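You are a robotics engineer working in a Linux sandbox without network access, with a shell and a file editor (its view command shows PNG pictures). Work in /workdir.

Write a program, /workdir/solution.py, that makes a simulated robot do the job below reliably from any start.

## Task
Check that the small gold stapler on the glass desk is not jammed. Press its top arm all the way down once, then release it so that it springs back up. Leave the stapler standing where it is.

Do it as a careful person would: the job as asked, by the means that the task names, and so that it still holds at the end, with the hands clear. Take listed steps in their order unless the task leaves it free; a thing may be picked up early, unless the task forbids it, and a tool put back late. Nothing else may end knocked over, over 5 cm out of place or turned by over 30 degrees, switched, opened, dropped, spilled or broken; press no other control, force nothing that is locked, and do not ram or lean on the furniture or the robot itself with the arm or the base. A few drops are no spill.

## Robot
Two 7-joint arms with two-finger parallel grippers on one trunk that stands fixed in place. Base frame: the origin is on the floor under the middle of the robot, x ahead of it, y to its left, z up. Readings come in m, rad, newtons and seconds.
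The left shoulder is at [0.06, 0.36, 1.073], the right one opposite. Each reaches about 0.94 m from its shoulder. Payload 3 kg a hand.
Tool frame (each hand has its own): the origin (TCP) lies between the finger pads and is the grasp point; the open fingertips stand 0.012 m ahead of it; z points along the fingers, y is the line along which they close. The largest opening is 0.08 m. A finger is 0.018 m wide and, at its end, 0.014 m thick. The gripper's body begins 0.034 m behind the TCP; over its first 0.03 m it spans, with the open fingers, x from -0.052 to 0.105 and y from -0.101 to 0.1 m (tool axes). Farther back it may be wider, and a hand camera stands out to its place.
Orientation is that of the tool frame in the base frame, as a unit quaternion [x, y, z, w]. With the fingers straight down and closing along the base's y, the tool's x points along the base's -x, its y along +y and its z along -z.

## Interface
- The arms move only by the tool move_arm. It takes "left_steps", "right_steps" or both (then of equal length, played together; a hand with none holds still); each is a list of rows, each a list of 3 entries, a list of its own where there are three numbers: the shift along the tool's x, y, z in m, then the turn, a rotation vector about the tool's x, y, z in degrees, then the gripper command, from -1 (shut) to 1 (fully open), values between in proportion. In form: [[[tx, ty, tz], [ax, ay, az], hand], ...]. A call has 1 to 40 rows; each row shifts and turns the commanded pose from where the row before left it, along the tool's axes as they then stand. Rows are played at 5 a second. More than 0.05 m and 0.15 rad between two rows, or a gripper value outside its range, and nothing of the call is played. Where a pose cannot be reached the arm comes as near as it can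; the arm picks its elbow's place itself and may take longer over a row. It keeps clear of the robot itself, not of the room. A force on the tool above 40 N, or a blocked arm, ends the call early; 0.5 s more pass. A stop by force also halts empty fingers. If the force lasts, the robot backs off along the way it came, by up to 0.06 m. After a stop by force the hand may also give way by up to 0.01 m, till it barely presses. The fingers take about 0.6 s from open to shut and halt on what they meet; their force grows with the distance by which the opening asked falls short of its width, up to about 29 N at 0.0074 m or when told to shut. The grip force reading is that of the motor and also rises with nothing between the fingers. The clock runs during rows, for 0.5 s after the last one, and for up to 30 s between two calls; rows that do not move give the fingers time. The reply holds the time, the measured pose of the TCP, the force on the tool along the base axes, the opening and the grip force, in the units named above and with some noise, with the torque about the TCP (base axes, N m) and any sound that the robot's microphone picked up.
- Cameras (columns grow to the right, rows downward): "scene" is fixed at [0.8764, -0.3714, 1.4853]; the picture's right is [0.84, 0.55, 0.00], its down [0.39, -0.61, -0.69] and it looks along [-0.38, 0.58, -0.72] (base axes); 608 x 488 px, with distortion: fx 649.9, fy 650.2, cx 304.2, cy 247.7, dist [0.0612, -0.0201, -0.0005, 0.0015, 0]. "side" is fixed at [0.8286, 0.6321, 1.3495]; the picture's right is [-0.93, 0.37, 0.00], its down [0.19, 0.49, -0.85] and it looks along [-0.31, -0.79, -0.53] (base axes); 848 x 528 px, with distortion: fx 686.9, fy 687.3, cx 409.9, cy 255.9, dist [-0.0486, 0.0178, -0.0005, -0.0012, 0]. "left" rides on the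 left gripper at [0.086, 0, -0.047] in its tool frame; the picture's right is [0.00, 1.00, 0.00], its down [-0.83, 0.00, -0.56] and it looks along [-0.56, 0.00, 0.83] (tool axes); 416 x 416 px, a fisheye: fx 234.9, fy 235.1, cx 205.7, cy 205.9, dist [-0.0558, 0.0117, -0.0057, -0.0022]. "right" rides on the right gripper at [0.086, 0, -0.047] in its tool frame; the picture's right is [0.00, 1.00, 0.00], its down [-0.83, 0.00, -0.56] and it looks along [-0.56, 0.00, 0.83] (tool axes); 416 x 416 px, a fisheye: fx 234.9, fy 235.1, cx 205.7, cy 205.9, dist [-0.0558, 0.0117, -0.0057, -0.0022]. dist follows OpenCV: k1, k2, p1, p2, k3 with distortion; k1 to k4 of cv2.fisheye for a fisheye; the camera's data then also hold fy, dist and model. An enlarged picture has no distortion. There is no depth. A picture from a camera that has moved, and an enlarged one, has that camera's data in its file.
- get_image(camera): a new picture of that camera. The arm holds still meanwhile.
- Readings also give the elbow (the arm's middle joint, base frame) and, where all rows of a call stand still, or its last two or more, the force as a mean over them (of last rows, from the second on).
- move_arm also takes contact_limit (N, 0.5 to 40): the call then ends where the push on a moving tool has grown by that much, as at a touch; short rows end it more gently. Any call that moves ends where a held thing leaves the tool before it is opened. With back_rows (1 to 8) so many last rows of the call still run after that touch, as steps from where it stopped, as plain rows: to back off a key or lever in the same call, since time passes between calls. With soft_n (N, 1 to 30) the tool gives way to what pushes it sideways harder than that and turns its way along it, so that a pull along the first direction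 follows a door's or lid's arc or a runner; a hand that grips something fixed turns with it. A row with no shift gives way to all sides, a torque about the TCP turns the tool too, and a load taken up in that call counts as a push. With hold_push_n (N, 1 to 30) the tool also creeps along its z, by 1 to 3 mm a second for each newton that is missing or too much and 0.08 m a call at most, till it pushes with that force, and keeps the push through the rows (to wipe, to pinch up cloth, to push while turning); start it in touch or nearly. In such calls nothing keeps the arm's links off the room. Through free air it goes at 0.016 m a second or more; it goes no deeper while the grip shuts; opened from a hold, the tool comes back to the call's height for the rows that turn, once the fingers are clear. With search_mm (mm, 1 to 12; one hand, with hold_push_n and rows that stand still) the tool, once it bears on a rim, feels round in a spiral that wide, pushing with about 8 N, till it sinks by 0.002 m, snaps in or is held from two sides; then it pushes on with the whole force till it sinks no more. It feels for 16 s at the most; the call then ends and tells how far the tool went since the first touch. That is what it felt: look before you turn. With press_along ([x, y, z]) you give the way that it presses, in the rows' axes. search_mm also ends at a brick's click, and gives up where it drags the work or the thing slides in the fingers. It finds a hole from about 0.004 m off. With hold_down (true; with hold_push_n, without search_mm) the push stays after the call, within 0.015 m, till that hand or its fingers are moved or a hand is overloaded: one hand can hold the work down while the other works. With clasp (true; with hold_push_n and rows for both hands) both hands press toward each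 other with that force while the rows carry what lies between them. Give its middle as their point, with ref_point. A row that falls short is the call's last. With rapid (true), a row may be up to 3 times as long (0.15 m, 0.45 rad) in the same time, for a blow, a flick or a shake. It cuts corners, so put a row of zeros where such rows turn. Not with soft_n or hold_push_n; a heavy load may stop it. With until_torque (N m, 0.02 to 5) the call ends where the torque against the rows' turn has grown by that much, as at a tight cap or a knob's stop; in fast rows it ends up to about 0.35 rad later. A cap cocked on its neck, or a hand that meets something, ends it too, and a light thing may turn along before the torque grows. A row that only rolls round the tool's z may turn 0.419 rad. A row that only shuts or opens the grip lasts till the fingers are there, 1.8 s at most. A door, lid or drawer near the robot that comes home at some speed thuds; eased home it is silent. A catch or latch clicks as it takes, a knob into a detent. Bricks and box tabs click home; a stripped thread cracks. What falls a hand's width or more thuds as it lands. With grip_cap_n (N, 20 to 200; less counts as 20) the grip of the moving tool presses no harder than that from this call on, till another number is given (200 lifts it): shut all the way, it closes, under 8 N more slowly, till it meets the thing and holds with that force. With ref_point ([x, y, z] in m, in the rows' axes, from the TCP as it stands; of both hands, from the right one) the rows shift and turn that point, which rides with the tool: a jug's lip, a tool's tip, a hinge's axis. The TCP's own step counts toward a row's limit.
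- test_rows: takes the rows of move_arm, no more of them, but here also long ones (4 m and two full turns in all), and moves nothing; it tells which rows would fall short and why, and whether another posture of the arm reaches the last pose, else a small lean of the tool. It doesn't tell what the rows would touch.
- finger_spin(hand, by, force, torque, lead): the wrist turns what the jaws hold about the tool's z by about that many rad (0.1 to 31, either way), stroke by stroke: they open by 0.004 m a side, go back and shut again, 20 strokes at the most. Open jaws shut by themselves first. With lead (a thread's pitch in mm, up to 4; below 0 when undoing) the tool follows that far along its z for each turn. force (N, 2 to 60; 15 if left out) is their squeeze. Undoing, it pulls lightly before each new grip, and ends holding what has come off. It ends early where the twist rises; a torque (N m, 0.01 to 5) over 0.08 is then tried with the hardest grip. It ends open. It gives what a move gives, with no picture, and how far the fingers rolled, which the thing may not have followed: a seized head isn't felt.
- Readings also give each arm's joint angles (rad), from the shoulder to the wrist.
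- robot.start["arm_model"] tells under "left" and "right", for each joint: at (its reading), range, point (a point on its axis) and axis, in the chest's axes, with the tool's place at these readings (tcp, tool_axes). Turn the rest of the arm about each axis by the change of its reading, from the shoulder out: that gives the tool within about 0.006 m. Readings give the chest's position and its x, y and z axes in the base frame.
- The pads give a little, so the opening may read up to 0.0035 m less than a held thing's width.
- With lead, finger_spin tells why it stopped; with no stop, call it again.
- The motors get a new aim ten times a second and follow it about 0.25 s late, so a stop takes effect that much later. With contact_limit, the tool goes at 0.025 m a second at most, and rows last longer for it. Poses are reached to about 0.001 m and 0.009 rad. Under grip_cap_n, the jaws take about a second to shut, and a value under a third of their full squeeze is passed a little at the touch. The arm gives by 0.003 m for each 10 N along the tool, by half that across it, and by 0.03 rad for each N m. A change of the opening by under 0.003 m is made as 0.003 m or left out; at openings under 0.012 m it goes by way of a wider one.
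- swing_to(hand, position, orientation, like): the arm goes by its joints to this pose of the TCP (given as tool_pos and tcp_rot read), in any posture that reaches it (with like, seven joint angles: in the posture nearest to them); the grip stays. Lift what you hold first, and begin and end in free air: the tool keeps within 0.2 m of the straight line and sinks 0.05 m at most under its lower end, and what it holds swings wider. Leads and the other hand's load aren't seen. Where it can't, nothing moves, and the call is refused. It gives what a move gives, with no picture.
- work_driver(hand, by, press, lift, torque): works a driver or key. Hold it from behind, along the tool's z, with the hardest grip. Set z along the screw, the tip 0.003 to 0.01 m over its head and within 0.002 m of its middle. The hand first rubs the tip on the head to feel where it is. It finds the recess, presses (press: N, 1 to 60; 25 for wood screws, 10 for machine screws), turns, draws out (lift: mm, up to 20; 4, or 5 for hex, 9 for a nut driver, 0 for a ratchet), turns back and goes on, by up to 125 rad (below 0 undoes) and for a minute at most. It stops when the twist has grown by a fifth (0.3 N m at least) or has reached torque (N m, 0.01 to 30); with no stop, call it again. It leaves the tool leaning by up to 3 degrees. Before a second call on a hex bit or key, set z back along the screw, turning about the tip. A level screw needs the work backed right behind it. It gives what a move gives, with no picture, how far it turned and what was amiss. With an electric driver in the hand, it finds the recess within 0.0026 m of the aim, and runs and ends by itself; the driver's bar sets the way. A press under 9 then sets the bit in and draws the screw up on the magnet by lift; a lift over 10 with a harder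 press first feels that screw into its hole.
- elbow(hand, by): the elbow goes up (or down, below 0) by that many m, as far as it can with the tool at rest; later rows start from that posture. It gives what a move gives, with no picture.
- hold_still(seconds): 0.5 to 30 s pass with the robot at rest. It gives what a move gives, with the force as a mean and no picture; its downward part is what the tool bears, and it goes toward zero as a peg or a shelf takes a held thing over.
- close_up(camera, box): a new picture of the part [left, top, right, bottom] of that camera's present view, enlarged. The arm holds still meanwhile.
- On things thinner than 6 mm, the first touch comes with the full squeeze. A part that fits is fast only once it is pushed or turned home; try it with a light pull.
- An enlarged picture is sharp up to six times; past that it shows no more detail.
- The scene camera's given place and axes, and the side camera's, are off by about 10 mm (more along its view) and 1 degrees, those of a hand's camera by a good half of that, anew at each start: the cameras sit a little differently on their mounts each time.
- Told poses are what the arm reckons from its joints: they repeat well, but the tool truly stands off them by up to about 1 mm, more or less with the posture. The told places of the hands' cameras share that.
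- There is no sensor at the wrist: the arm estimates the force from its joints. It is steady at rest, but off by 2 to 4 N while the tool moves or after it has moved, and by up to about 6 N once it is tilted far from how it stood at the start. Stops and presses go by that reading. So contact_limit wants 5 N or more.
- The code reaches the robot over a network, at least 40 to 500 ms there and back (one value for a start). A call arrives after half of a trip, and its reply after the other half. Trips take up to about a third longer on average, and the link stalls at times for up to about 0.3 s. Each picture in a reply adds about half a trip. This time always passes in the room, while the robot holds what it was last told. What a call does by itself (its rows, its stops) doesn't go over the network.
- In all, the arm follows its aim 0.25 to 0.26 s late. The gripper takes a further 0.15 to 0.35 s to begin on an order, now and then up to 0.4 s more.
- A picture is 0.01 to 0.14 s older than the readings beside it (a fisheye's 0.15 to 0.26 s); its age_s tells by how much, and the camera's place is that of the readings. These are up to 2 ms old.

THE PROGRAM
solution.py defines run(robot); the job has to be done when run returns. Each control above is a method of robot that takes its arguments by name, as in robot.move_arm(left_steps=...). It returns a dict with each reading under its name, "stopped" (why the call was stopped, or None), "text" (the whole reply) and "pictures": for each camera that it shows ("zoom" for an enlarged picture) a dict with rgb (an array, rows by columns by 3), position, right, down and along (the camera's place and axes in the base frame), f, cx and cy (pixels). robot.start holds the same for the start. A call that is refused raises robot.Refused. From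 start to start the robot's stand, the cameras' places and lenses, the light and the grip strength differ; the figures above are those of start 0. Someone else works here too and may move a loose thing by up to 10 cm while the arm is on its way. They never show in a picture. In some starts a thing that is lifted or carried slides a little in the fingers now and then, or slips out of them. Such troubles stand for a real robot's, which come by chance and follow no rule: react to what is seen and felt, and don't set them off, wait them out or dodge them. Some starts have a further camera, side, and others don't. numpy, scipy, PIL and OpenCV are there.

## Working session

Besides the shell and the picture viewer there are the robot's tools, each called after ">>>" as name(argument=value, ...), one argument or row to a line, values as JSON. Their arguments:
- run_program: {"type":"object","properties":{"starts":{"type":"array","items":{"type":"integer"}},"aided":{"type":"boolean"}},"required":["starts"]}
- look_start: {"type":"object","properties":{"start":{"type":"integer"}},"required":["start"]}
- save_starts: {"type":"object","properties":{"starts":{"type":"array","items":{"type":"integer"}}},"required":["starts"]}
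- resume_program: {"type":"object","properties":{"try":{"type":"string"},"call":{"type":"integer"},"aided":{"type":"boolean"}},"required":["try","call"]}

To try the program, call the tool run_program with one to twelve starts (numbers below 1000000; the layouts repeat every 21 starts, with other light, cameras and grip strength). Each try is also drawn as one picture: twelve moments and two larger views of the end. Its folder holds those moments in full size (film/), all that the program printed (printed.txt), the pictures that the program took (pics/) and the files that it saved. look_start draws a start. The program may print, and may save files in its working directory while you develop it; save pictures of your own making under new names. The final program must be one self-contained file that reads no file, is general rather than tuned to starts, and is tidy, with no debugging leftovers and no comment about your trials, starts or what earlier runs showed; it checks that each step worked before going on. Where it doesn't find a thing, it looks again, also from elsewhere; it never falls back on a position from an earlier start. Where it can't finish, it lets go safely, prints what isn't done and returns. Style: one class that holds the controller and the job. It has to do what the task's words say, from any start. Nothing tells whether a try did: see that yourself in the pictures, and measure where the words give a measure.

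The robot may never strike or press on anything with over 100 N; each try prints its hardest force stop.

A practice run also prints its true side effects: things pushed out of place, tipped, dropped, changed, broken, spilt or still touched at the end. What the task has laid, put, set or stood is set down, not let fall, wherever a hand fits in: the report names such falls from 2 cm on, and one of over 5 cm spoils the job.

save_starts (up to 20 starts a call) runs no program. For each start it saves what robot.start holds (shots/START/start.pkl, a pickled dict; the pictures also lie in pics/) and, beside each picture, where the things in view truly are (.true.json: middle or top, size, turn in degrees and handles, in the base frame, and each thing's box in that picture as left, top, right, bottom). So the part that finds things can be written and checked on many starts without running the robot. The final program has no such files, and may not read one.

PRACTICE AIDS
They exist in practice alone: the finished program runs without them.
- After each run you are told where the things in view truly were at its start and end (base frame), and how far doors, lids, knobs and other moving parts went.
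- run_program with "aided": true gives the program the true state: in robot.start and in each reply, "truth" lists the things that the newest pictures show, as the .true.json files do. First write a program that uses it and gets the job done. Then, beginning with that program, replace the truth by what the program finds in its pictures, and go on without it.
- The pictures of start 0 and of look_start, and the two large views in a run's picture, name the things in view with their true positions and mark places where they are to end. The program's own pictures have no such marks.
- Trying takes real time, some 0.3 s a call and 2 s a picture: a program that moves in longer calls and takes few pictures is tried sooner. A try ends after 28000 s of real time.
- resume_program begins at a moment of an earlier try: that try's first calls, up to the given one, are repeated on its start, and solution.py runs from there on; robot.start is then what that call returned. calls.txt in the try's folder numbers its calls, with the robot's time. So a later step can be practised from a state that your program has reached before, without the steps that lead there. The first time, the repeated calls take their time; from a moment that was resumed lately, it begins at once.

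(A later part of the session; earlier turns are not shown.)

>>> run_program(
  starts=[0,1,3,4,5,6,7,8],
  aided=true,
)

```text
start 0: the program ran to its end; ended at 42 s after 40 calls; force stops 0; side effects: none; picture: runs/003_start0/film.png
truly, at the start (base frame, m): stapler arm middle [0.839, 0.049, 0.786], turned to -0.0 degrees (shut 0.0, open 5.0)
truly, at the end (base frame, m): stapler arm middle [0.839, 0.049, 0.786], turned to -0.0 degrees (shut 0.0, open 5.0); small stapler middle [0.84, 0.05, 0.771], turned -30.0 degrees; microphone plug release tab middle [0.993, 0.037, 0.844], slid to -0.0 (shut 0.0, open 0.002); microphone plug middle [0.993, 0.029, 0.831], turned -176.0 degrees; microphone middle [0.987, 0.121, 0.86], turned -176.0 degrees; microphone grille middle [0.983, 0.186, 0.881], turned -176.0 degrees; microphone arm middle [1.058, -0.024, 0.862], turned to 0.0 degrees (shut 0.0, open 120.0); microphone stand middle [1.085, -0.11, 0.806], turned -90.0 degrees; mark button middle [1.159, 0.133, 0.787], slid to -0.0 (shut 0.0, open 0.002); microphone cord middle [1.16, -0.079, 0.769]; phones knob middle [1.19, 0.122, 0.796], turned to 90.0 degrees (shut 0.0, open 270.0); save button middle [1.176, 0.177, 0.787], slid to -0.0 (shut 0.0, open 0.002); recording controller middle [1.157, 0.197, 0.777], turned -111.0 degrees; pan knob middle [1.203, 0.154, 0.796], turned to 135.0 degrees (shut 0.0, open 270.0); undo button middle [1.184, 0.199, 0.787], slid to -0.0 (shut 0.0, open 0.002); mouse mat middle [0.858, 0.423, 0.761], turned -90.0 degrees
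truly, parts that move: stapler arm turns from 0 (shut) to 5 (open) degrees: -0 at the start, -0 to 4.6 on the way, -0 at the end; microphone plug release tab slides from 0 (shut) to 2 (open) mm: -0 at the start, -0 to -0 on the way, -0 at the end; microphone arm turns from 0 (shut) to 120 (open) degrees: 0 at the start, 0 to 0 on the way, 0 at the end; mouse menu button slides from 0 (shut) to 1 (open) mm: -0 at the start, -0 to -0 on the way, -0 at the end; mouse wheel turns from 0 (shut) to 360 (open) degrees: -0 at the start, -0 to -0 on the way, -0 at the end; next button slides from 0 (shut) to 2 (open) mm: -0 at the start, -0 to -0 on the way, -0 at the end; record button slides from 0 (shut) to 2 (open) mm: -0 at the start, -0 to -0 on the way, -0 at the end; play button slides from 0 (shut) to 2 (open) mm: -0 at the start, -0 to -0 on the way, -0 at the end
near 0.8139 None [0.8247, 0.0254, 0.8139] [-0.2, 0.5, 0.41] -0.0 [0.839 0.049 0.786]
step 0.8109 None [0.8247, 0.0254, 0.8106] [-0.12, 0.24, 0.8] -0.0 [0.839 0.049 0.786]
step 0.8079 None [0.8256, 0.0262, 0.8081] [0.81, -0.05, 0.56] -0.0 [0.839 0.049 0.786]
step 0.8049 None [0.8258, 0.026, 0.8075] [0.1, -0.34, 4.31] -0.0 [0.84  0.049 0.786]
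step 0.8019 None [0.8257, 0.0253, 0.8064] [-0.04, 0.06, 6.44] 0.7 [0.839 0.048 0.786]
step 0.7989 None [0.8256, 0.0253, 0.8054] [-1.18, 0.73, 8.28] 1.6 [0.839 0.048 0.785]
step 0.7959 None [0.8258, 0.0251, 0.8038] [-1.85, 0.84, 10.88] 2.7 [0.84  0.048 0.784]
step 0.7929 None [0.826, 0.0249, 0.8028] [-2.3, 1.15, 13.23] 3.6 [0.84  0.048 0.783]
step 0.7899 None [0.8262, 0.0248, 0.8016] [0.37, 0.08, 16.11] 4.6 [0.84  0.048 0.783]
step 0.7869 None [0.8263, 0.0247, 0.8015] [-2.73, 0.35, 19.96] 4.6 [0.84  0.048 0.783]
step 0.7839 None [0.8265, 0.0247, 0.8015] [-2.47, 1.39, 23.86] 4.6 [0.841 0.048 0.783]
step 0.7809 None [0.8267, 0.0244, 0.8014] [-4.16, 2.09, 27.93] 4.6 [0.841 0.048 0.783]
step 0.7779 None [0.8274, 0.024, 0.8014] [-4.96, 2.47, 31.54] 4.6 [0.842 0.047 0.783]
up 0.7839 None [0.8275, 0.0241, 0.8016] [0.75, -0.74, 22.75] 4.6 [0.842 0.047 0.783]
up 0.7899 None [0.827, 0.0244, 0.8017] [1.96, -1.33, 15.21] 4.6 [0.841 0.048 0.783]
up 0.7959 None [0.8271, 0.0248, 0.8038] [1.31, -0.86, 9.7] 2.7 [0.841 0.048 0.784]
up 0.8019 None [0.8259, 0.0262, 0.8064] [1.04, 0.4, 4.29] 0.6 [0.84  0.049 0.786]
up 0.8079 None [0.8251, 0.0255, 0.8082] [0.78, 0.62, 0.88] -0.0 [0.839 0.049 0.786]
up 0.8139 None [0.8251, 0.0256, 0.8149] [0.42, 0.43, 0.64] -0.0 [0.839 0.049 0.786]
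up 0.8199 None [0.8248, 0.0256, 0.8206] [-0.05, 0.67, -0.05] -0.0 [0.839 0.049 0.786]

start 1: the program ran to its end; ended at 36 s after 39 calls; force stops 0; side effects: none; picture: runs/003_start1/film.png
truly, at the start (base frame, m): stapler arm middle [0.889, 0.099, 0.786], turned to -0.0 degrees (shut 0.0, open 5.0); small stapler middle [0.89, 0.1, 0.771], turned -30.0 degrees
truly, at the end (base frame, m): stapler arm middle [0.889, 0.099, 0.786], turned to -0.0 degrees (shut 0.0, open 5.0); small stapler middle [0.89, 0.1, 0.771], turned -30.0 degrees; microphone plug middle [1.044, 0.079, 0.831], turned -176.0 degrees; microphone plug release tab middle [1.043, 0.087, 0.844], slid to -0.0 (shut 0.0, open 0.002); microphone middle [1.037, 0.171, 0.86], turned -176.0 degrees; microphone grille middle [1.033, 0.236, 0.881], turned -176.0 degrees; microphone arm middle [1.108, 0.026, 0.862], turned to 0.0 degrees (shut 0.0, open 120.0); microphone stand middle [1.135, -0.06, 0.806], turned -90.0 degrees; next button middle [1.162, 0.213, 0.781], slid to -0.0 (shut 0.0, open 0.002); record button middle [1.151, 0.256, 0.779], slid to -0.0 (shut 0.0, open 0.002); loop button middle [1.192, 0.19, 0.785], slid to -0.0 (shut 0.0, open 0.002); play button middle [1.173, 0.232, 0.782], slid to -0.0 (shut 0.0, open 0.002); mark button middle [1.209, 0.183, 0.787], slid to -0.0 (shut 0.0, open 0.002); arm button middle [1.2, 0.212, 0.785], slid to -0.0 (shut 0.0, open 0.002); microphone cord middle [1.21, -0.029, 0.769]; stop button middle [1.181, 0.252, 0.782], slid to -0.0 (shut 0.0, open 0.002)
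truly, parts that move: stapler arm turns from 0 (shut) to 5 (open) degrees: -0 at the start, -0 to 4.6 on the way, -0 at the end; microphone plug release tab slides from 0 (shut) to 2 (open) mm: -0 at the start, -0 to -0 on the way, -0 at the end; microphone arm turns from 0 (shut) to 120 (open) degrees: 0 at the start, 0 to 0 on the way, 0 at the end; mouse menu button slides from 0 (shut) to 1 (open) mm: -0 at the start, -0 to -0 on the way, -0 at the end; next button slides from 0 (shut) to 2 (open) mm: -0 at the start, -0 to -0 on the way, -0 at the end; record button slides from 0 (shut) to 2 (open) mm: -0 at the start, -0 to -0 on the way, -0 at the end; play button slides from 0 (shut) to 2 (open) mm: -0 at the start, -0 to -0 on the way, -0 at the end; loop button slides from 0 (shut) to 2 (open) mm: -0 at the start, -0 to -0 on the way, -0 at the end
near 0.8139 None [0.8742, 0.0741, 0.8128] [-1.19, 0.65, -0.26] -0.0 [0.889 0.099 0.786]
step 0.8109 None [0.8738, 0.0743, 0.8101] [-1.55, 0.7, -0.01] -0.0 [0.889 0.099 0.786]
step 0.8079 None [0.8741, 0.074, 0.8086] [-0.78, 0.34, 2.61] -0.0 [0.89  0.099 0.786]
step 0.8049 None [0.8744, 0.0739, 0.8077] [-2.11, 0.14, 5.26] 0.7 [0.89  0.099 0.786]
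step 0.8019 None [0.8747, 0.0737, 0.8066] [-2.09, 0.33, 7.37] 1.4 [0.89  0.098 0.785]
step 0.7989 None [0.8744, 0.0736, 0.8052] [-2.42, 0.51, 9.45] 2.5 [0.89  0.098 0.784]
step 0.7959 None [0.875, 0.0734, 0.8038] [-2.5, 1.04, 12.91] 3.6 [0.891 0.098 0.783]
step 0.7929 None [0.875, 0.0733, 0.8028] [-2.57, 0.91, 14.86] 4.4 [0.891 0.098 0.783]
step 0.7899 None [0.875, 0.0733, 0.8025] [-3.2, 1.08, 17.83] 4.6 [0.891 0.098 0.783]
step 0.7869 None [0.8753, 0.0733, 0.8025] [-5.02, 1.8, 21.95] 4.6 [0.891 0.098 0.783]
step 0.7839 None [0.8763, 0.0732, 0.8023] [-5.82, 2.16, 25.69] 4.6 [0.892 0.098 0.783]
step 0.7809 None [0.8765, 0.0732, 0.8022] [-5.8, 1.72, 29.41] 4.6 [0.892 0.098 0.783]
up 0.7869 None [0.8767, 0.0732, 0.8024] [-2.02, 0.4, 21.78] 4.6 [0.892 0.098 0.783]
up 0.7929 None [0.8761, 0.0734, 0.8031] [0.92, -0.83, 14.74] 4.2 [0.892 0.098 0.783]
up 0.7989 None [0.8753, 0.0741, 0.8056] [0.63, 0.41, 10.11] 2.5 [0.891 0.099 0.784]
up 0.8049 None [0.8744, 0.0742, 0.8078] [0.38, 0.72, 5.88] 0.6 [0.89  0.099 0.786]
up 0.8109 None [0.8737, 0.0745, 0.8103] [-0.95, 0.62, 1.33] -0.0 [0.889 0.099 0.786]
up 0.8169 None [0.8739, 0.0745, 0.8168] [-1.3, 1.53, 0.83] -0.0 [0.889 0.099 0.786]
up 0.8229 None [0.8735, 0.0744, 0.8225] [-0.89, 1.34, 0.05] -0.0 [0.889 0.099 0.786]

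start 3: the program ran to its end; ended at 40 s after 38 calls; force stops 0; side effects: none; picture: runs/003_start3/film.png
truly, at the start (base frame, m): stapler arm middle [0.839, 0.049, 0.786], turned to -0.0 degrees (shut 0.0, open 5.0); small stapler middle [0.84, 0.05, 0.771], turned -30.0 degrees
truly, at the end (base frame, m): stapler arm middle [0.839, 0.049, 0.786], turned to -0.0 degrees (shut 0.0, open 5.0); small stapler middle [0.84, 0.05, 0.771], turned -30.0 degrees; microphone plug middle [0.993, 0.029, 0.831], turned -176.0 degrees; microphone plug release tab middle [0.993, 0.037, 0.844], slid to -0.0 (shut 0.0, open 0.002); microphone middle [0.987, 0.121, 0.86], turned -176.0 degrees; microphone grille middle [0.983, 0.186, 0.881], turned -176.0 degrees; microphone arm middle [1.058, -0.024, 0.862], turned to 0.0 degrees (shut 0.0, open 120.0); microphone stand middle [1.085, -0.11, 0.806], turned -90.0 degrees; record button middle [1.101, 0.206, 0.779], slid to -0.0 (shut 0.0, open 0.002); mark button middle [1.159, 0.133, 0.787], slid to -0.0 (shut 0.0, open 0.002); microphone cord middle [1.16, -0.079, 0.769]; phones knob middle [1.19, 0.122, 0.796], turned to 90.0 degrees (shut 0.0, open 270.0); recording controller middle [1.157, 0.197, 0.777], turned -111.0 degrees; undo button middle [1.184, 0.199, 0.787], slid to -0.0 (shut 0.0, open 0.002); mouse mat middle [0.858, 0.423, 0.761], turned -90.0 degrees; gain knob middle [1.215, 0.185, 0.796], turned to 20.0 degrees (shut 0.0, open 270.0)
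truly, parts that move: stapler arm turns from 0 (shut) to 5 (open) degrees: -0 at the start, -0 to 4.6 on the way, -0 at the end; microphone plug release tab slides from 0 (shut) to 2 (open) mm: -0 at the start, -0 to -0 on the way, -0 at the end; microphone arm turns from 0 (shut) to 120 (open) degrees: 0 at the start, 0 to 0 on the way, 0 at the end; mouse menu button slides from 0 (shut) to 1 (open) mm: -0 at the start, -0 to -0 on the way, -0 at the end; mouse wheel turns from 0 (shut) to 360 (open) degrees: -0 at the start, -0 to -0 on the way, -0 at the end; next button slides from 0 (shut) to 2 (open) mm: -0 at the start, -0 to -0 on the way, -0 at the end; record button slides from 0 (shut) to 2 (open) mm: -0 at the start, -0 to -0 on the way, -0 at the end; play button slides from 0 (shut) to 2 (open) mm: -0 at the start, -0 to -0 on the way, -0 at the end
near 0.8139 None [0.8229, 0.0236, 0.8133] [0.91, -0.01, 3.88] -0.0 [0.839 0.049 0.786]
step 0.8109 None [0.8231, 0.0236, 0.81] [0.53, 0.23, 2.81] -0.0 [0.839 0.049 0.786]
step 0.8079 None [0.8234, 0.0234, 0.8079] [0.63, -0.37, 4.87] -0.0 [0.839 0.049 0.786]
step 0.8049 None [0.823, 0.0234, 0.8069] [0.14, 0.49, 7.63] 0.9 [0.84  0.049 0.785]
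step 0.8019 None [0.8238, 0.023, 0.806] [-0.01, 0.97, 9.76] 1.6 [0.84  0.048 0.785]
step 0.7989 None [0.8238, 0.0228, 0.8048] [0.99, -1.04, 12.23] 2.4 [0.84  0.048 0.784]
step 0.7959 None [0.8236, 0.0228, 0.8037] [0.18, -0.76, 14.52] 3.3 [0.84  0.048 0.784]
step 0.7929 None [0.8235, 0.0225, 0.8023] [-1.2, 0.28, 17.22] 4.4 [0.84  0.048 0.783]
step 0.7899 None [0.8238, 0.0224, 0.8019] [-2.55, 0.61, 21.68] 4.6 [0.841 0.048 0.783]
step 0.7869 None [0.8246, 0.0225, 0.802] [-2.96, 0.84, 24.64] 4.6 [0.841 0.048 0.783]
step 0.7839 None [0.8247, 0.0224, 0.8018] [-3.16, 1.18, 29.75] 4.6 [0.841 0.048 0.783]
up 0.7899 None [0.8249, 0.0225, 0.802] [0.08, -0.64, 21.69] 4.6 [0.841 0.048 0.783]
up 0.7959 None [0.8248, 0.0227, 0.8035] [1.86, -1.43, 14.03] 3.5 [0.841 0.048 0.784]
up 0.8019 None [0.8239, 0.0234, 0.8059] [3.12, -0.26, 8.38] 1.7 [0.84  0.049 0.785]
up 0.8079 None [0.8229, 0.0233, 0.8079] [1.45, -0.62, 3.94] -0.0 [0.839 0.049 0.786]
up 0.8139 None [0.8225, 0.0234, 0.8129] [0.79, 0.68, 0.8] -0.0 [0.839 0.049 0.786]
up 0.8199 None [0.8228, 0.0236, 0.8194] [0.54, 0.65, 0.57] -0.0 [0.839 0.049 0.786]
up 0.8259 None [0.8228, 0.0236, 0.8254] [-0.13, 0.26, 1.03] -0.0 [0.839 0.049 0.786]

start 4: the program ran to its end; ended at 54 s after 39 calls; force stops 0; side effects: none; picture: runs/003_start4/film.png
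truly, at the start (base frame, m): stapler arm middle [0.889, 0.099, 0.786], turned to -0.0 degrees (shut 0.0, open 5.0)
truly, at the end (base frame, m): stapler arm middle [0.889, 0.099, 0.786], turned to -0.0 degrees (shut 0.0, open 5.0); small stapler middle [0.89, 0.1, 0.771], turned -30.0 degrees; microphone plug middle [1.044, 0.079, 0.831], turned -176.0 degrees; microphone plug release tab middle [1.043, 0.087, 0.844], slid to -0.0 (shut 0.0, open 0.002); microphone middle [1.037, 0.171, 0.86], turned -176.0 degrees; microphone grille middle [1.033, 0.236, 0.881], turned -176.0 degrees; microphone arm middle [1.108, 0.026, 0.862], turned to 0.0 degrees (shut 0.0, open 120.0); microphone stand middle [1.135, -0.06, 0.806], turned -90.0 degrees; mark button middle [1.209, 0.183, 0.787], slid to -0.0 (shut 0.0, open 0.002); microphone cord middle [1.21, -0.029, 0.769]; phones knob middle [1.24, 0.172, 0.796], turned to 90.0 degrees (shut 0.0, open 270.0); save button middle [1.226, 0.227, 0.787], slid to -0.0 (shut 0.0, open 0.002); mute button middle [1.217, 0.256, 0.785], slid to -0.0 (shut 0.0, open 0.002); recording controller middle [1.207, 0.247, 0.777], turned -111.0 degrees; undo button middle [1.234, 0.249, 0.787], slid to -0.0 (shut 0.0, open 0.002); mouse mat middle [0.908, 0.473, 0.761], turned -90.0 degrees
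truly, parts that move: stapler arm turns from 0 (shut) to 5 (open) degrees: -0 at the start, -0 to 4.6 on the way, -0 at the end; microphone plug release tab slides from 0 (shut) to 2 (open) mm: -0 at the start, -0 to -0 on the way, -0 at the end; microphone arm turns from 0 (shut) to 120 (open) degrees: 0 at the start, 0 to 0 on the way, 0 at the end; mouse menu button slides from 0 (shut) to 1 (open) mm: -0 at the start, -0 to -0 on the way, -0 at the end; next button slides from 0 (shut) to 2 (open) mm: -0 at the start, -0 to -0 on the way, -0 at the end; record button slides from 0 (shut) to 2 (open) mm: -0 at the start, -0 to -0 on the way, -0 at the end; play button slides from 0 (shut) to 2 (open) mm: -0 at the start, -0 to -0 on the way, -0 at the end; loop button slides from 0 (shut) to 2 (open) mm: -0 at the start, -0 to -0 on the way, -0 at the end
near 0.8139 None [0.8735, 0.0734, 0.8129] [-1.1, -0.12, 3.56] -0.0 [0.889 0.099 0.786]
step 0.8109 None [0.8735, 0.0736, 0.8101] [-1.11, 0.32, 2.65] -0.0 [0.889 0.099 0.786]
step 0.8079 None [0.8738, 0.0734, 0.8079] [-0.58, -0.51, 3.41] -0.0 [0.889 0.099 0.786]
step 0.8049 None [0.8738, 0.0733, 0.8074] [-0.9, 0.63, 6.79] 0.4 [0.889 0.099 0.786]
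step 0.8019 None [0.874, 0.0732, 0.8063] [-1.36, -0.7, 9.62] 1.4 [0.89  0.099 0.785]
step 0.7989 None [0.8738, 0.073, 0.805] [-0.05, -0.92, 12.59] 2.3 [0.89  0.099 0.784]
step 0.7959 None [0.8738, 0.0731, 0.8038] [-0.41, -1.22, 13.8] 3.1 [0.89  0.099 0.784]
step 0.7929 None [0.8739, 0.0729, 0.8024] [-0.34, 0.01, 17.25] 4.3 [0.89  0.098 0.783]
step 0.7899 None [0.8741, 0.0728, 0.802] [-1.2, 0.95, 20.11] 4.6 [0.89  0.098 0.783]
step 0.7869 None [0.8747, 0.073, 0.802] [-1.92, 1.35, 23.76] 4.6 [0.891 0.098 0.783]
step 0.7839 None [0.875, 0.0729, 0.8019] [-2.13, 1.61, 27.47] 4.6 [0.891 0.098 0.783]
step 0.7809 None [0.8759, 0.0727, 0.8017] [-3.47, 1.73, 30.95] 4.6 [0.892 0.098 0.783]
up 0.7869 None [0.8761, 0.0727, 0.8018] [2.12, 0.17, 22.88] 4.6 [0.892 0.098 0.783]
up 0.7929 None [0.8754, 0.0729, 0.8024] [2.16, -1.47, 15.61] 4.3 [0.892 0.098 0.783]
up 0.7989 None [0.8746, 0.0737, 0.8049] [1.33, -0.84, 10.16] 2.3 [0.89  0.099 0.784]
up 0.8049 None [0.874, 0.074, 0.8073] [0.84, 0.22, 5.94] 0.6 [0.89  0.099 0.786]
up 0.8109 None [0.8729, 0.0741, 0.8102] [-0.84, 0.55, 1.19] -0.0 [0.889 0.099 0.786]
up 0.8169 None [0.8729, 0.0742, 0.8168] [-0.83, 0.43, 1.87] -0.0 [0.889 0.099 0.786]
up 0.8229 None [0.8728, 0.0738, 0.8229] [0.07, -0.52, 1.4] -0.0 [0.889 0.099 0.786]

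start 5: the program ran to its end; ended at 44 s after 40 calls; force stops 0; side effects: none; picture: runs/003_start5/film.png
truly, at the start (base frame, m): stapler arm middle [0.889, 0.049, 0.786], turned to -0.0 degrees (shut 0.0, open 5.0); mouse mat middle [0.908, 0.423, 0.761], turned -90.0 degrees; computer mouse middle [0.913, 0.491, 0.783], turned -93.0 degrees; mouse menu button middle [0.945, 0.472, 0.787], slid to -0.0 (shut 0.0, open 0.001); small stapler middle [0.89, 0.05, 0.771], turned -30.0 degrees; microphone grille middle [1.033, 0.186, 0.881], turned -176.0 degrees
truly, at the end (base frame, m): stapler arm middle [0.889, 0.049, 0.786], turned to -0.0 degrees (shut 0.0, open 5.0); small stapler middle [0.89, 0.05, 0.771], turned -30.0 degrees; microphone plug middle [1.043, 0.029, 0.831], turned -176.0 degrees; microphone plug release tab middle [1.043, 0.037, 0.844], slid to -0.0 (shut 0.0, open 0.002); microphone middle [1.037, 0.121, 0.86], turned -176.0 degrees; microphone grille middle [1.033, 0.186, 0.881], turned -176.0 degrees; microphone arm middle [1.108, -0.024, 0.862], turned to 0.0 degrees (shut 0.0, open 120.0); microphone stand middle [1.135, -0.11, 0.806], turned -90.0 degrees; record button middle [1.151, 0.206, 0.779], slid to -0.0 (shut 0.0, open 0.002); microphone cord middle [1.21, -0.079, 0.769]; phones knob middle [1.24, 0.122, 0.796], turned to 90.0 degrees (shut 0.0, open 270.0); recording controller middle [1.207, 0.197, 0.777], turned -111.0 degrees; mouse mat middle [0.908, 0.423, 0.761], turned -90.0 degrees; gain knob middle [1.265, 0.185, 0.796], turned to 20.0 degrees (shut 0.0, open 270.0)
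truly, parts that move: stapler arm turns from 0 (shut) to 5 (open) degrees: -0 at the start, -0 to 4.6 on the way, -0 at the end; mouse menu button slides from 0 (shut) to 1 (open) mm: -0 at the start, -0 to -0 on the way, -0 at the end; microphone plug release tab slides from 0 (shut) to 2 (open) mm: -0 at the start, -0 to -0 on the way, -0 at the end; microphone arm turns from 0 (shut) to 120 (open) degrees: 0 at the start, 0 to 0 on the way, 0 at the end; mouse wheel turns from 0 (shut) to 360 (open) degrees: -0 at the start, -0 to -0 on the way, -0 at the end; next button slides from 0 (shut) to 2 (open) mm: -0 at the start, -0 to -0 on the way, -0 at the end; record button slides from 0 (shut) to 2 (open) mm: -0 at the start, -0 to -0 on the way, -0 at the end; play button slides from 0 (shut) to 2 (open) mm: -0 at the start, -0 to -0 on the way, -0 at the end
near 0.8139 None [0.8723, 0.0219, 0.8132] [-0.09, -0.45, -0.42] -0.0 [0.889 0.049 0.786]
step 0.8109 None [0.8723, 0.0218, 0.81] [1.08, -1.68, -0.55] -0.0 [0.889 0.049 0.786]
step 0.8079 None [0.8725, 0.022, 0.8082] [0.42, -0.89, 0.02] -0.0 [0.889 0.049 0.786]
step 0.8049 None [0.8723, 0.0217, 0.8072] [-0.22, -0.71, 3.13] 0.6 [0.89  0.048 0.786]
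step 0.8019 None [0.873, 0.0216, 0.8059] [-1.11, 0.72, 6.24] 1.5 [0.89  0.048 0.785]
step 0.7989 None [0.873, 0.0212, 0.805] [-0.48, -0.56, 8.22] 2.2 [0.89  0.048 0.784]
step 0.7959 None [0.8729, 0.0213, 0.8038] [-0.96, -0.55, 9.93] 3.1 [0.89  0.048 0.784]
step 0.7929 None [0.873, 0.0213, 0.8022] [-2.3, 0.4, 13.44] 4.2 [0.89  0.048 0.783]
step 0.7899 None [0.8736, 0.0211, 0.8019] [-3.34, 0.11, 15.8] 4.6 [0.891 0.048 0.783]
step 0.7869 None [0.8738, 0.0211, 0.8018] [-3.38, 0.31, 18.78] 4.6 [0.891 0.048 0.783]
step 0.7839 None [0.8744, 0.0209, 0.8017] [-4.0, 0.49, 22.12] 4.6 [0.892 0.048 0.783]
step 0.7809 None [0.8746, 0.0208, 0.8016] [-4.36, 0.89, 25.78] 4.6 [0.892 0.048 0.783]
step 0.7779 None [0.8756, 0.0205, 0.8017] [-5.47, 1.11, 30.23] 4.6 [0.893 0.047 0.783]
up 0.7839 None [0.8756, 0.0205, 0.8019] [1.14, -0.89, 22.05] 4.6 [0.893 0.048 0.783]
up 0.7899 None [0.8744, 0.0206, 0.8018] [2.15, -0.56, 15.54] 4.6 [0.892 0.048 0.783]
up 0.7959 None [0.8732, 0.0213, 0.8037] [1.44, -1.12, 10.31] 3.2 [0.89  0.048 0.784]
up 0.8019 None [0.8725, 0.0213, 0.8061] [-1.19, 0.01, 3.79] 1.4 [0.889 0.048 0.785]
up 0.8079 None [0.8721, 0.0224, 0.8079] [-0.62, -1.5, 0.3] -0.0 [0.889 0.049 0.786]
up 0.8139 None [0.8718, 0.0227, 0.8137] [-1.64, -1.41, -1.19] -0.0 [0.889 0.049 0.786]
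up 0.8199 None [0.8715, 0.0224, 0.8201] [-0.38, 0.6, -2.4] -0.0 [0.889 0.049 0.786]

start 6: the program ran to its end; ended at 42 s after 40 calls; force stops 0; side effects: none; picture: runs/003_start6/film.png
truly, at the start (base frame, m): stapler arm middle [0.839, 0.049, 0.786], turned to -0.0 degrees (shut 0.0, open 5.0); small stapler middle [0.84, 0.05, 0.771], turned -30.0 degrees
truly, at the end (base frame, m): stapler arm middle [0.839, 0.049, 0.786], turned to -0.0 degrees (shut 0.0, open 5.0); small stapler middle [0.84, 0.05, 0.771], turned -30.0 degrees; microphone plug middle [0.993, 0.029, 0.831], turned -176.0 degrees; microphone plug release tab middle [0.993, 0.037, 0.844], slid to -0.0 (shut 0.0, open 0.002); microphone middle [0.987, 0.121, 0.86], turned -176.0 degrees; microphone grille middle [0.983, 0.186, 0.881], turned -176.0 degrees; microphone arm middle [1.058, -0.024, 0.862], turned to 0.0 degrees (shut 0.0, open 120.0); microphone stand middle [1.085, -0.11, 0.806], turned -90.0 degrees; microphone cord middle [1.16, -0.079, 0.769]; click button middle [1.168, 0.155, 0.787], slid to -0.0 (shut 0.0, open 0.002); solo button middle [1.158, 0.184, 0.785], slid to -0.0 (shut 0.0, open 0.002); phones knob middle [1.19, 0.122, 0.796], turned to 90.0 degrees (shut 0.0, open 270.0); save button middle [1.176, 0.177, 0.787], slid to -0.0 (shut 0.0, open 0.002); mute button middle [1.167, 0.206, 0.785], slid to -0.0 (shut 0.0, open 0.002); recording controller middle [1.157, 0.197, 0.777], turned -111.0 degrees; pan knob middle [1.203, 0.154, 0.796], turned to 135.0 degrees (shut 0.0, open 270.0)
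truly, parts that move: stapler arm turns from 0 (shut) to 5 (open) degrees: -0 at the start, -0 to 4.6 on the way, -0 at the end; microphone plug release tab slides from 0 (shut) to 2 (open) mm: -0 at the start, -0 to -0 on the way, -0 at the end; microphone arm turns from 0 (shut) to 120 (open) degrees: 0 at the start, 0 to 0 on the way, 0 at the end; mouse menu button slides from 0 (shut) to 1 (open) mm: -0 at the start, -0 to -0 on the way, -0 at the end; mouse wheel turns from 0 (shut) to 360 (open) degrees: -0 at the start, -0 to -0 on the way, -0 at the end; next button slides from 0 (shut) to 2 (open) mm: -0 at the start, -0 to -0 on the way, -0 at the end; record button slides from 0 (shut) to 2 (open) mm: -0 at the start, -0 to -0 on the way, -0 at the end; play button slides from 0 (shut) to 2 (open) mm: -0 at the start, -0 to -0 on the way, -0 at the end
near 0.8139 None [0.8234, 0.0233, 0.8141] [-1.03, -3.13, -1.17] -0.0 [0.839 0.049 0.786]
step 0.8109 None [0.8236, 0.0232, 0.8106] [-0.92, -3.25, 0.36] -0.0 [0.839 0.049 0.786]
step 0.8079 None [0.8236, 0.0231, 0.8077] [-0.66, -3.4, 0.16] -0.0 [0.839 0.049 0.786]
step 0.8049 None [0.8237, 0.0229, 0.8072] [-1.26, -3.34, 3.3] 0.3 [0.84  0.049 0.786]
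step 0.8019 None [0.8236, 0.0229, 0.8061] [-1.12, -4.12, 5.35] 1.1 [0.84  0.049 0.785]
step 0.7989 None [0.8238, 0.0232, 0.8049] [-2.39, -3.74, 8.12] 2.1 [0.84  0.049 0.785]
step 0.7959 None [0.8241, 0.0227, 0.8037] [-3.27, -3.88, 10.12] 3.1 [0.84  0.048 0.784]
step 0.7929 None [0.8244, 0.0226, 0.8023] [-2.12, -3.95, 12.61] 4.2 [0.841 0.048 0.783]
step 0.7899 None [0.8245, 0.0225, 0.8017] [-3.27, -3.41, 15.86] 4.6 [0.841 0.048 0.783]
step 0.7869 None [0.8248, 0.0224, 0.8016] [-4.75, -2.8, 20.27] 4.6 [0.841 0.048 0.783]
step 0.7839 None [0.825, 0.0224, 0.8015] [-5.28, -3.52, 24.16] 4.6 [0.841 0.048 0.783]
step 0.7809 None [0.8253, 0.0222, 0.8017] [-4.53, -3.1, 27.8] 4.6 [0.842 0.048 0.783]
step 0.7779 None [0.8256, 0.0221, 0.8016] [-6.28, -2.36, 31.95] 4.6 [0.842 0.048 0.783]
up 0.7839 None [0.826, 0.0219, 0.8014] [-2.89, -3.71, 24.01] 4.6 [0.842 0.048 0.783]
up 0.7899 None [0.8259, 0.022, 0.8016] [0.43, -4.83, 15.73] 4.6 [0.842 0.048 0.783]
up 0.7959 None [0.8251, 0.0229, 0.8037] [0.52, -4.66, 10.6] 3.2 [0.841 0.049 0.784]
up 0.8019 None [0.8239, 0.0232, 0.8062] [-0.1, -3.23, 6.29] 1.2 [0.84  0.049 0.785]
up 0.8079 None [0.8233, 0.0234, 0.8079] [-1.1, -1.82, 0.45] -0.0 [0.839 0.049 0.786]
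up 0.8139 None [0.8235, 0.0234, 0.8137] [-1.03, -2.99, -1.31] -0.0 [0.839 0.049 0.786]
up 0.8199 None [0.8234, 0.0236, 0.8203] [-2.04, -2.59, -0.75] -0.0 [0.839 0.049 0.786]

start 7: the program ran to its end; ended at 37 s after 40 calls; force stops 0; side effects: none; picture: runs/003_start7/film.png
truly, at the start (base frame, m): stapler arm middle [0.889, 0.099, 0.786], turned to -0.0 degrees (shut 0.0, open 5.0)
truly, at the end (base frame, m): stapler arm middle [0.889, 0.099, 0.786], turned to -0.0 degrees (shut 0.0, open 5.0); small stapler middle [0.89, 0.1, 0.771], turned -30.0 degrees; microphone plug release tab middle [1.043, 0.087, 0.844], slid to -0.0 (shut 0.0, open 0.002); microphone plug middle [1.044, 0.079, 0.831], turned -176.0 degrees; microphone middle [1.037, 0.171, 0.86], turned -176.0 degrees; microphone grille middle [1.033, 0.236, 0.881], turned -176.0 degrees; microphone arm middle [1.108, 0.026, 0.862], turned to 0.0 degrees (shut 0.0, open 120.0); microphone stand middle [1.135, -0.06, 0.806], turned -90.0 degrees; arm button middle [1.2, 0.212, 0.785], slid to -0.0 (shut 0.0, open 0.002); microphone cord middle [1.21, -0.029, 0.769]; click button middle [1.218, 0.205, 0.787], slid to -0.0 (shut 0.0, open 0.002); solo button middle [1.208, 0.234, 0.785], slid to -0.0 (shut 0.0, open 0.002); phones knob middle [1.24, 0.172, 0.796], turned to 90.0 degrees (shut 0.0, open 270.0); save button middle [1.226, 0.227, 0.787], slid to -0.0 (shut 0.0, open 0.002); mute button middle [1.217, 0.256, 0.785], slid to -0.0 (shut 0.0, open 0.002); recording controller middle [1.207, 0.247, 0.777], turned -111.0 degrees
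truly, parts that move: stapler arm turns from 0 (shut) to 5 (open) degrees: -0 at the start, -0 to 4.6 on the way, -0 at the end; microphone plug release tab slides from 0 (shut) to 2 (open) mm: -0 at the start, -0 to -0 on the way, -0 at the end; microphone arm turns from 0 (shut) to 120 (open) degrees: 0 at the start, 0 to 0 on the way, 0 at the end; mouse menu button slides from 0 (shut) to 1 (open) mm: -0 at the start, -0 to -0 on the way, -0 at the end; next button slides from 0 (shut) to 2 (open) mm: -0 at the start, -0 to -0 on the way, -0 at the end; record button slides from 0 (shut) to 2 (open) mm: -0 at the start, -0 to -0 on the way, -0 at the end; play button slides from 0 (shut) to 2 (open) mm: -0 at the start, -0 to -0 on the way, -0 at the end; stop button slides from 0 (shut) to 2 (open) mm: -0 at the start, -0 to -0 on the way, -0 at the end
near 0.8139 None [0.874, 0.0743, 0.8152] [-0.59, -2.06, 1.23] -0.0 [0.889 0.099 0.786]
step 0.8109 None [0.8743, 0.0742, 0.8122] [-0.92, -2.51, 1.46] -0.0 [0.889 0.099 0.786]
step 0.8079 None [0.8742, 0.0744, 0.8092] [-0.41, -2.84, 1.78] -0.0 [0.889 0.099 0.786]
step 0.8049 None [0.8745, 0.0742, 0.8083] [-0.69, -2.54, 5.06] 0.0 [0.89  0.099 0.786]
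step 0.8019 None [0.8744, 0.0744, 0.8075] [-0.49, -3.66, 6.72] 0.7 [0.89  0.099 0.786]
step 0.7989 None [0.8749, 0.0744, 0.8061] [-0.71, -3.29, 8.94] 1.7 [0.89  0.099 0.785]
step 0.7959 None [0.8748, 0.0742, 0.8052] [-0.26, -3.06, 11.16] 2.6 [0.89  0.099 0.784]
step 0.7929 None [0.8748, 0.074, 0.8037] [-0.96, -2.85, 13.54] 3.7 [0.89  0.099 0.783]
step 0.7899 None [0.875, 0.0738, 0.8025] [-2.11, -2.26, 16.58] 4.6 [0.891 0.099 0.783]
step 0.7869 None [0.8756, 0.0736, 0.8025] [-2.21, -1.71, 19.51] 4.6 [0.891 0.098 0.783]
step 0.7839 None [0.8761, 0.0736, 0.8024] [-3.1, -2.38, 23.29] 4.6 [0.892 0.098 0.783]
step 0.7809 None [0.8764, 0.0734, 0.8023] [-2.93, -1.82, 27.03] 4.6 [0.892 0.098 0.783]
step 0.7779 None [0.8768, 0.0733, 0.8022] [-4.28, -1.27, 30.96] 4.6 [0.892 0.098 0.783]
up 0.7839 None [0.8768, 0.0733, 0.8023] [1.77, -2.53, 22.82] 4.6 [0.892 0.098 0.783]
up 0.7899 None [0.8763, 0.0735, 0.8028] [2.19, -3.43, 15.43] 4.3 [0.892 0.098 0.783]
up 0.7959 None [0.8758, 0.0742, 0.8049] [1.82, -2.44, 10.26] 2.5 [0.891 0.099 0.784]
up 0.8019 None [0.8744, 0.0747, 0.8073] [1.2, -2.02, 5.27] 0.8 [0.89  0.099 0.786]
up 0.8079 None [0.874, 0.0744, 0.8094] [0.23, -2.29, 0.92] -0.0 [0.889 0.099 0.786]
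up 0.8139 None [0.8739, 0.0746, 0.8154] [0.42, -2.15, 1.89] -0.0 [0.889 0.099 0.786]
up 0.8199 None [0.8737, 0.0745, 0.8213] [0.62, -1.57, 1.74] -0.0 [0.889 0.099 0.786]

start 8: the program ran to its end; ended at 49 s after 40 calls; force stops 0; side effects: none; picture: runs/003_start8/film.png
truly, at the start (base frame, m): stapler arm middle [0.889, 0.049, 0.786], turned to -0.0 degrees (shut 0.0, open 5.0)
truly, at the end (base frame, m): stapler arm middle [0.888, 0.049, 0.786], turned to -0.0 degrees (shut 0.0, open 5.0); small stapler middle [0.889, 0.05, 0.771], turned -30.0 degrees; microphone plug release tab middle [1.043, 0.037, 0.844], slid to -0.0 (shut 0.0, open 0.002); microphone plug middle [1.043, 0.029, 0.831], turned -176.0 degrees; microphone middle [1.037, 0.121, 0.86], turned -176.0 degrees; microphone arm middle [1.108, -0.024, 0.862], turned to 0.0 degrees (shut 0.0, open 120.0); microphone stand middle [1.135, -0.11, 0.806], turned -90.0 degrees; mark button middle [1.209, 0.133, 0.787], slid to -0.0 (shut 0.0, open 0.002); arm button middle [1.2, 0.162, 0.785], slid to -0.0 (shut 0.0, open 0.002); microphone cord middle [1.21, -0.079, 0.769]; click button middle [1.218, 0.155, 0.787], slid to -0.0 (shut 0.0, open 0.002); solo button middle [1.208, 0.184, 0.785], slid to -0.0 (shut 0.0, open 0.002); phones knob middle [1.24, 0.122, 0.796], turned to 90.0 degrees (shut 0.0, open 270.0); save button middle [1.226, 0.177, 0.787], slid to -0.0 (shut 0.0, open 0.002); mute button middle [1.217, 0.206, 0.785], slid to -0.0 (shut 0.0, open 0.002); recording controller middle [1.207, 0.197, 0.777], turned -111.0 degrees
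truly, parts that move: stapler arm turns from 0 (shut) to 5 (open) degrees: -0 at the start, -0 to 4.6 on the way, -0 at the end; microphone plug release tab slides from 0 (shut) to 2 (open) mm: -0 at the start, -0 to -0 on the way, -0 at the end; microphone arm turns from 0 (shut) to 120 (open) degrees: 0 at the start, 0 to 0 on the way, 0 at the end; mouse menu button slides from 0 (shut) to 1 (open) mm: -0 at the start, -0 to -0 on the way, -0 at the end; mouse wheel turns from 0 (shut) to 360 (open) degrees: -0 at the start, -0 to -0 on the way, -0 at the end; next button slides from 0 (shut) to 2 (open) mm: -0 at the start, -0 to -0 on the way, -0 at the end; record button slides from 0 (shut) to 2 (open) mm: -0 at the start, -0 to -0 on the way, -0 at the end; play button slides from 0 (shut) to 2 (open) mm: -0 at the start, -0 to -0 on the way, -0 at the end
near 0.8139 None [0.874, 0.0244, 0.8131] [-1.39, 0.43, 0.82] -0.0 [0.889 0.049 0.786]
step 0.8109 None [0.8739, 0.0246, 0.81] [-1.81, -0.34, 0.61] -0.0 [0.889 0.049 0.786]
step 0.8079 None [0.8738, 0.0245, 0.8073] [-1.8, 0.12, 0.79] -0.0 [0.889 0.049 0.786]
step 0.8049 None [0.8742, 0.0241, 0.8064] [-2.85, 1.13, 4.22] -0.0 [0.89  0.049 0.786]
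step 0.8019 None [0.874, 0.0244, 0.8054] [-2.46, 0.47, 5.49] 0.7 [0.889 0.049 0.786]
step 0.7989 None [0.8746, 0.0238, 0.8041] [-1.64, 1.17, 8.6] 1.5 [0.89  0.048 0.785]
step 0.7959 None [0.8748, 0.0235, 0.803] [-3.88, 0.6, 11.63] 2.6 [0.89  0.048 0.784]
step 0.7929 None [0.8749, 0.0237, 0.8018] [-2.74, -0.45, 13.46] 3.4 [0.891 0.048 0.784]
step 0.7899 None [0.8751, 0.0235, 0.8005] [-4.8, 0.55, 16.24] 4.5 [0.891 0.048 0.783]
step 0.7869 None [0.8754, 0.0235, 0.8003] [-6.59, 0.61, 19.28] 4.6 [0.891 0.048 0.783]
step 0.7839 None [0.8762, 0.0231, 0.8005] [-7.16, 1.73, 22.25] 4.6 [0.892 0.048 0.783]
step 0.7809 None [0.8766, 0.023, 0.8004] [-7.58, 1.89, 26.01] 4.6 [0.892 0.048 0.783]
step 0.7779 None [0.8771, 0.0227, 0.8003] [-6.95, 1.65, 29.58] 4.6 [0.893 0.047 0.783]
up 0.7839 None [0.8771, 0.0228, 0.8005] [-2.45, -0.35, 21.53] 4.6 [0.893 0.047 0.783]
up 0.7899 None [0.8761, 0.0232, 0.801] [-0.49, 0.1, 14.39] 4.2 [0.892 0.048 0.783]
up 0.7959 None [0.875, 0.0239, 0.8031] [0.27, 0.61, 10.11] 2.6 [0.891 0.049 0.784]
up 0.8019 None [0.8741, 0.0247, 0.8057] [-2.16, 0.28, 5.78] 0.6 [0.889 0.049 0.786]
up 0.8079 None [0.8736, 0.0248, 0.8073] [-1.93, -0.1, 0.51] -0.0 [0.888 0.049 0.786]
up 0.8139 None [0.8736, 0.0246, 0.8135] [-2.39, 0.87, 1.13] -0.0 [0.888 0.049 0.786]
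up 0.8199 None [0.8733, 0.0247, 0.8199] [-2.55, 0.48, 1.21] -0.0 [0.888 0.049 0.786]
```

```bash
cd /workdir; cat > dev/sheet.py <<'E'
import pickle, sys, cv2, numpy as np, glob
out,tags,size=sys.argv[1],sys.argv[2].split(','),int(sys.argv[3])
rowsi=[]
for f in sys.argv[4:]:
    log=dict(pickle.load(open(f+'/log.pkl','rb')))
    rowsi.append(np.vstack([cv2.resize(list(log[t]['pictures'].values())[0]['rgb'][:,:,::-1],(size,size),interpolation=cv2.INTER_AREA) for t in tags]))
cv2.imwrite(out,np.hstack(rowsi))
E
python3 dev/sheet.py dev/m.png img0,zoom0,zoom1,zoom2,zoom3,img_hover,fingers 240 runs/003_start*
```

```text
(no output)
```

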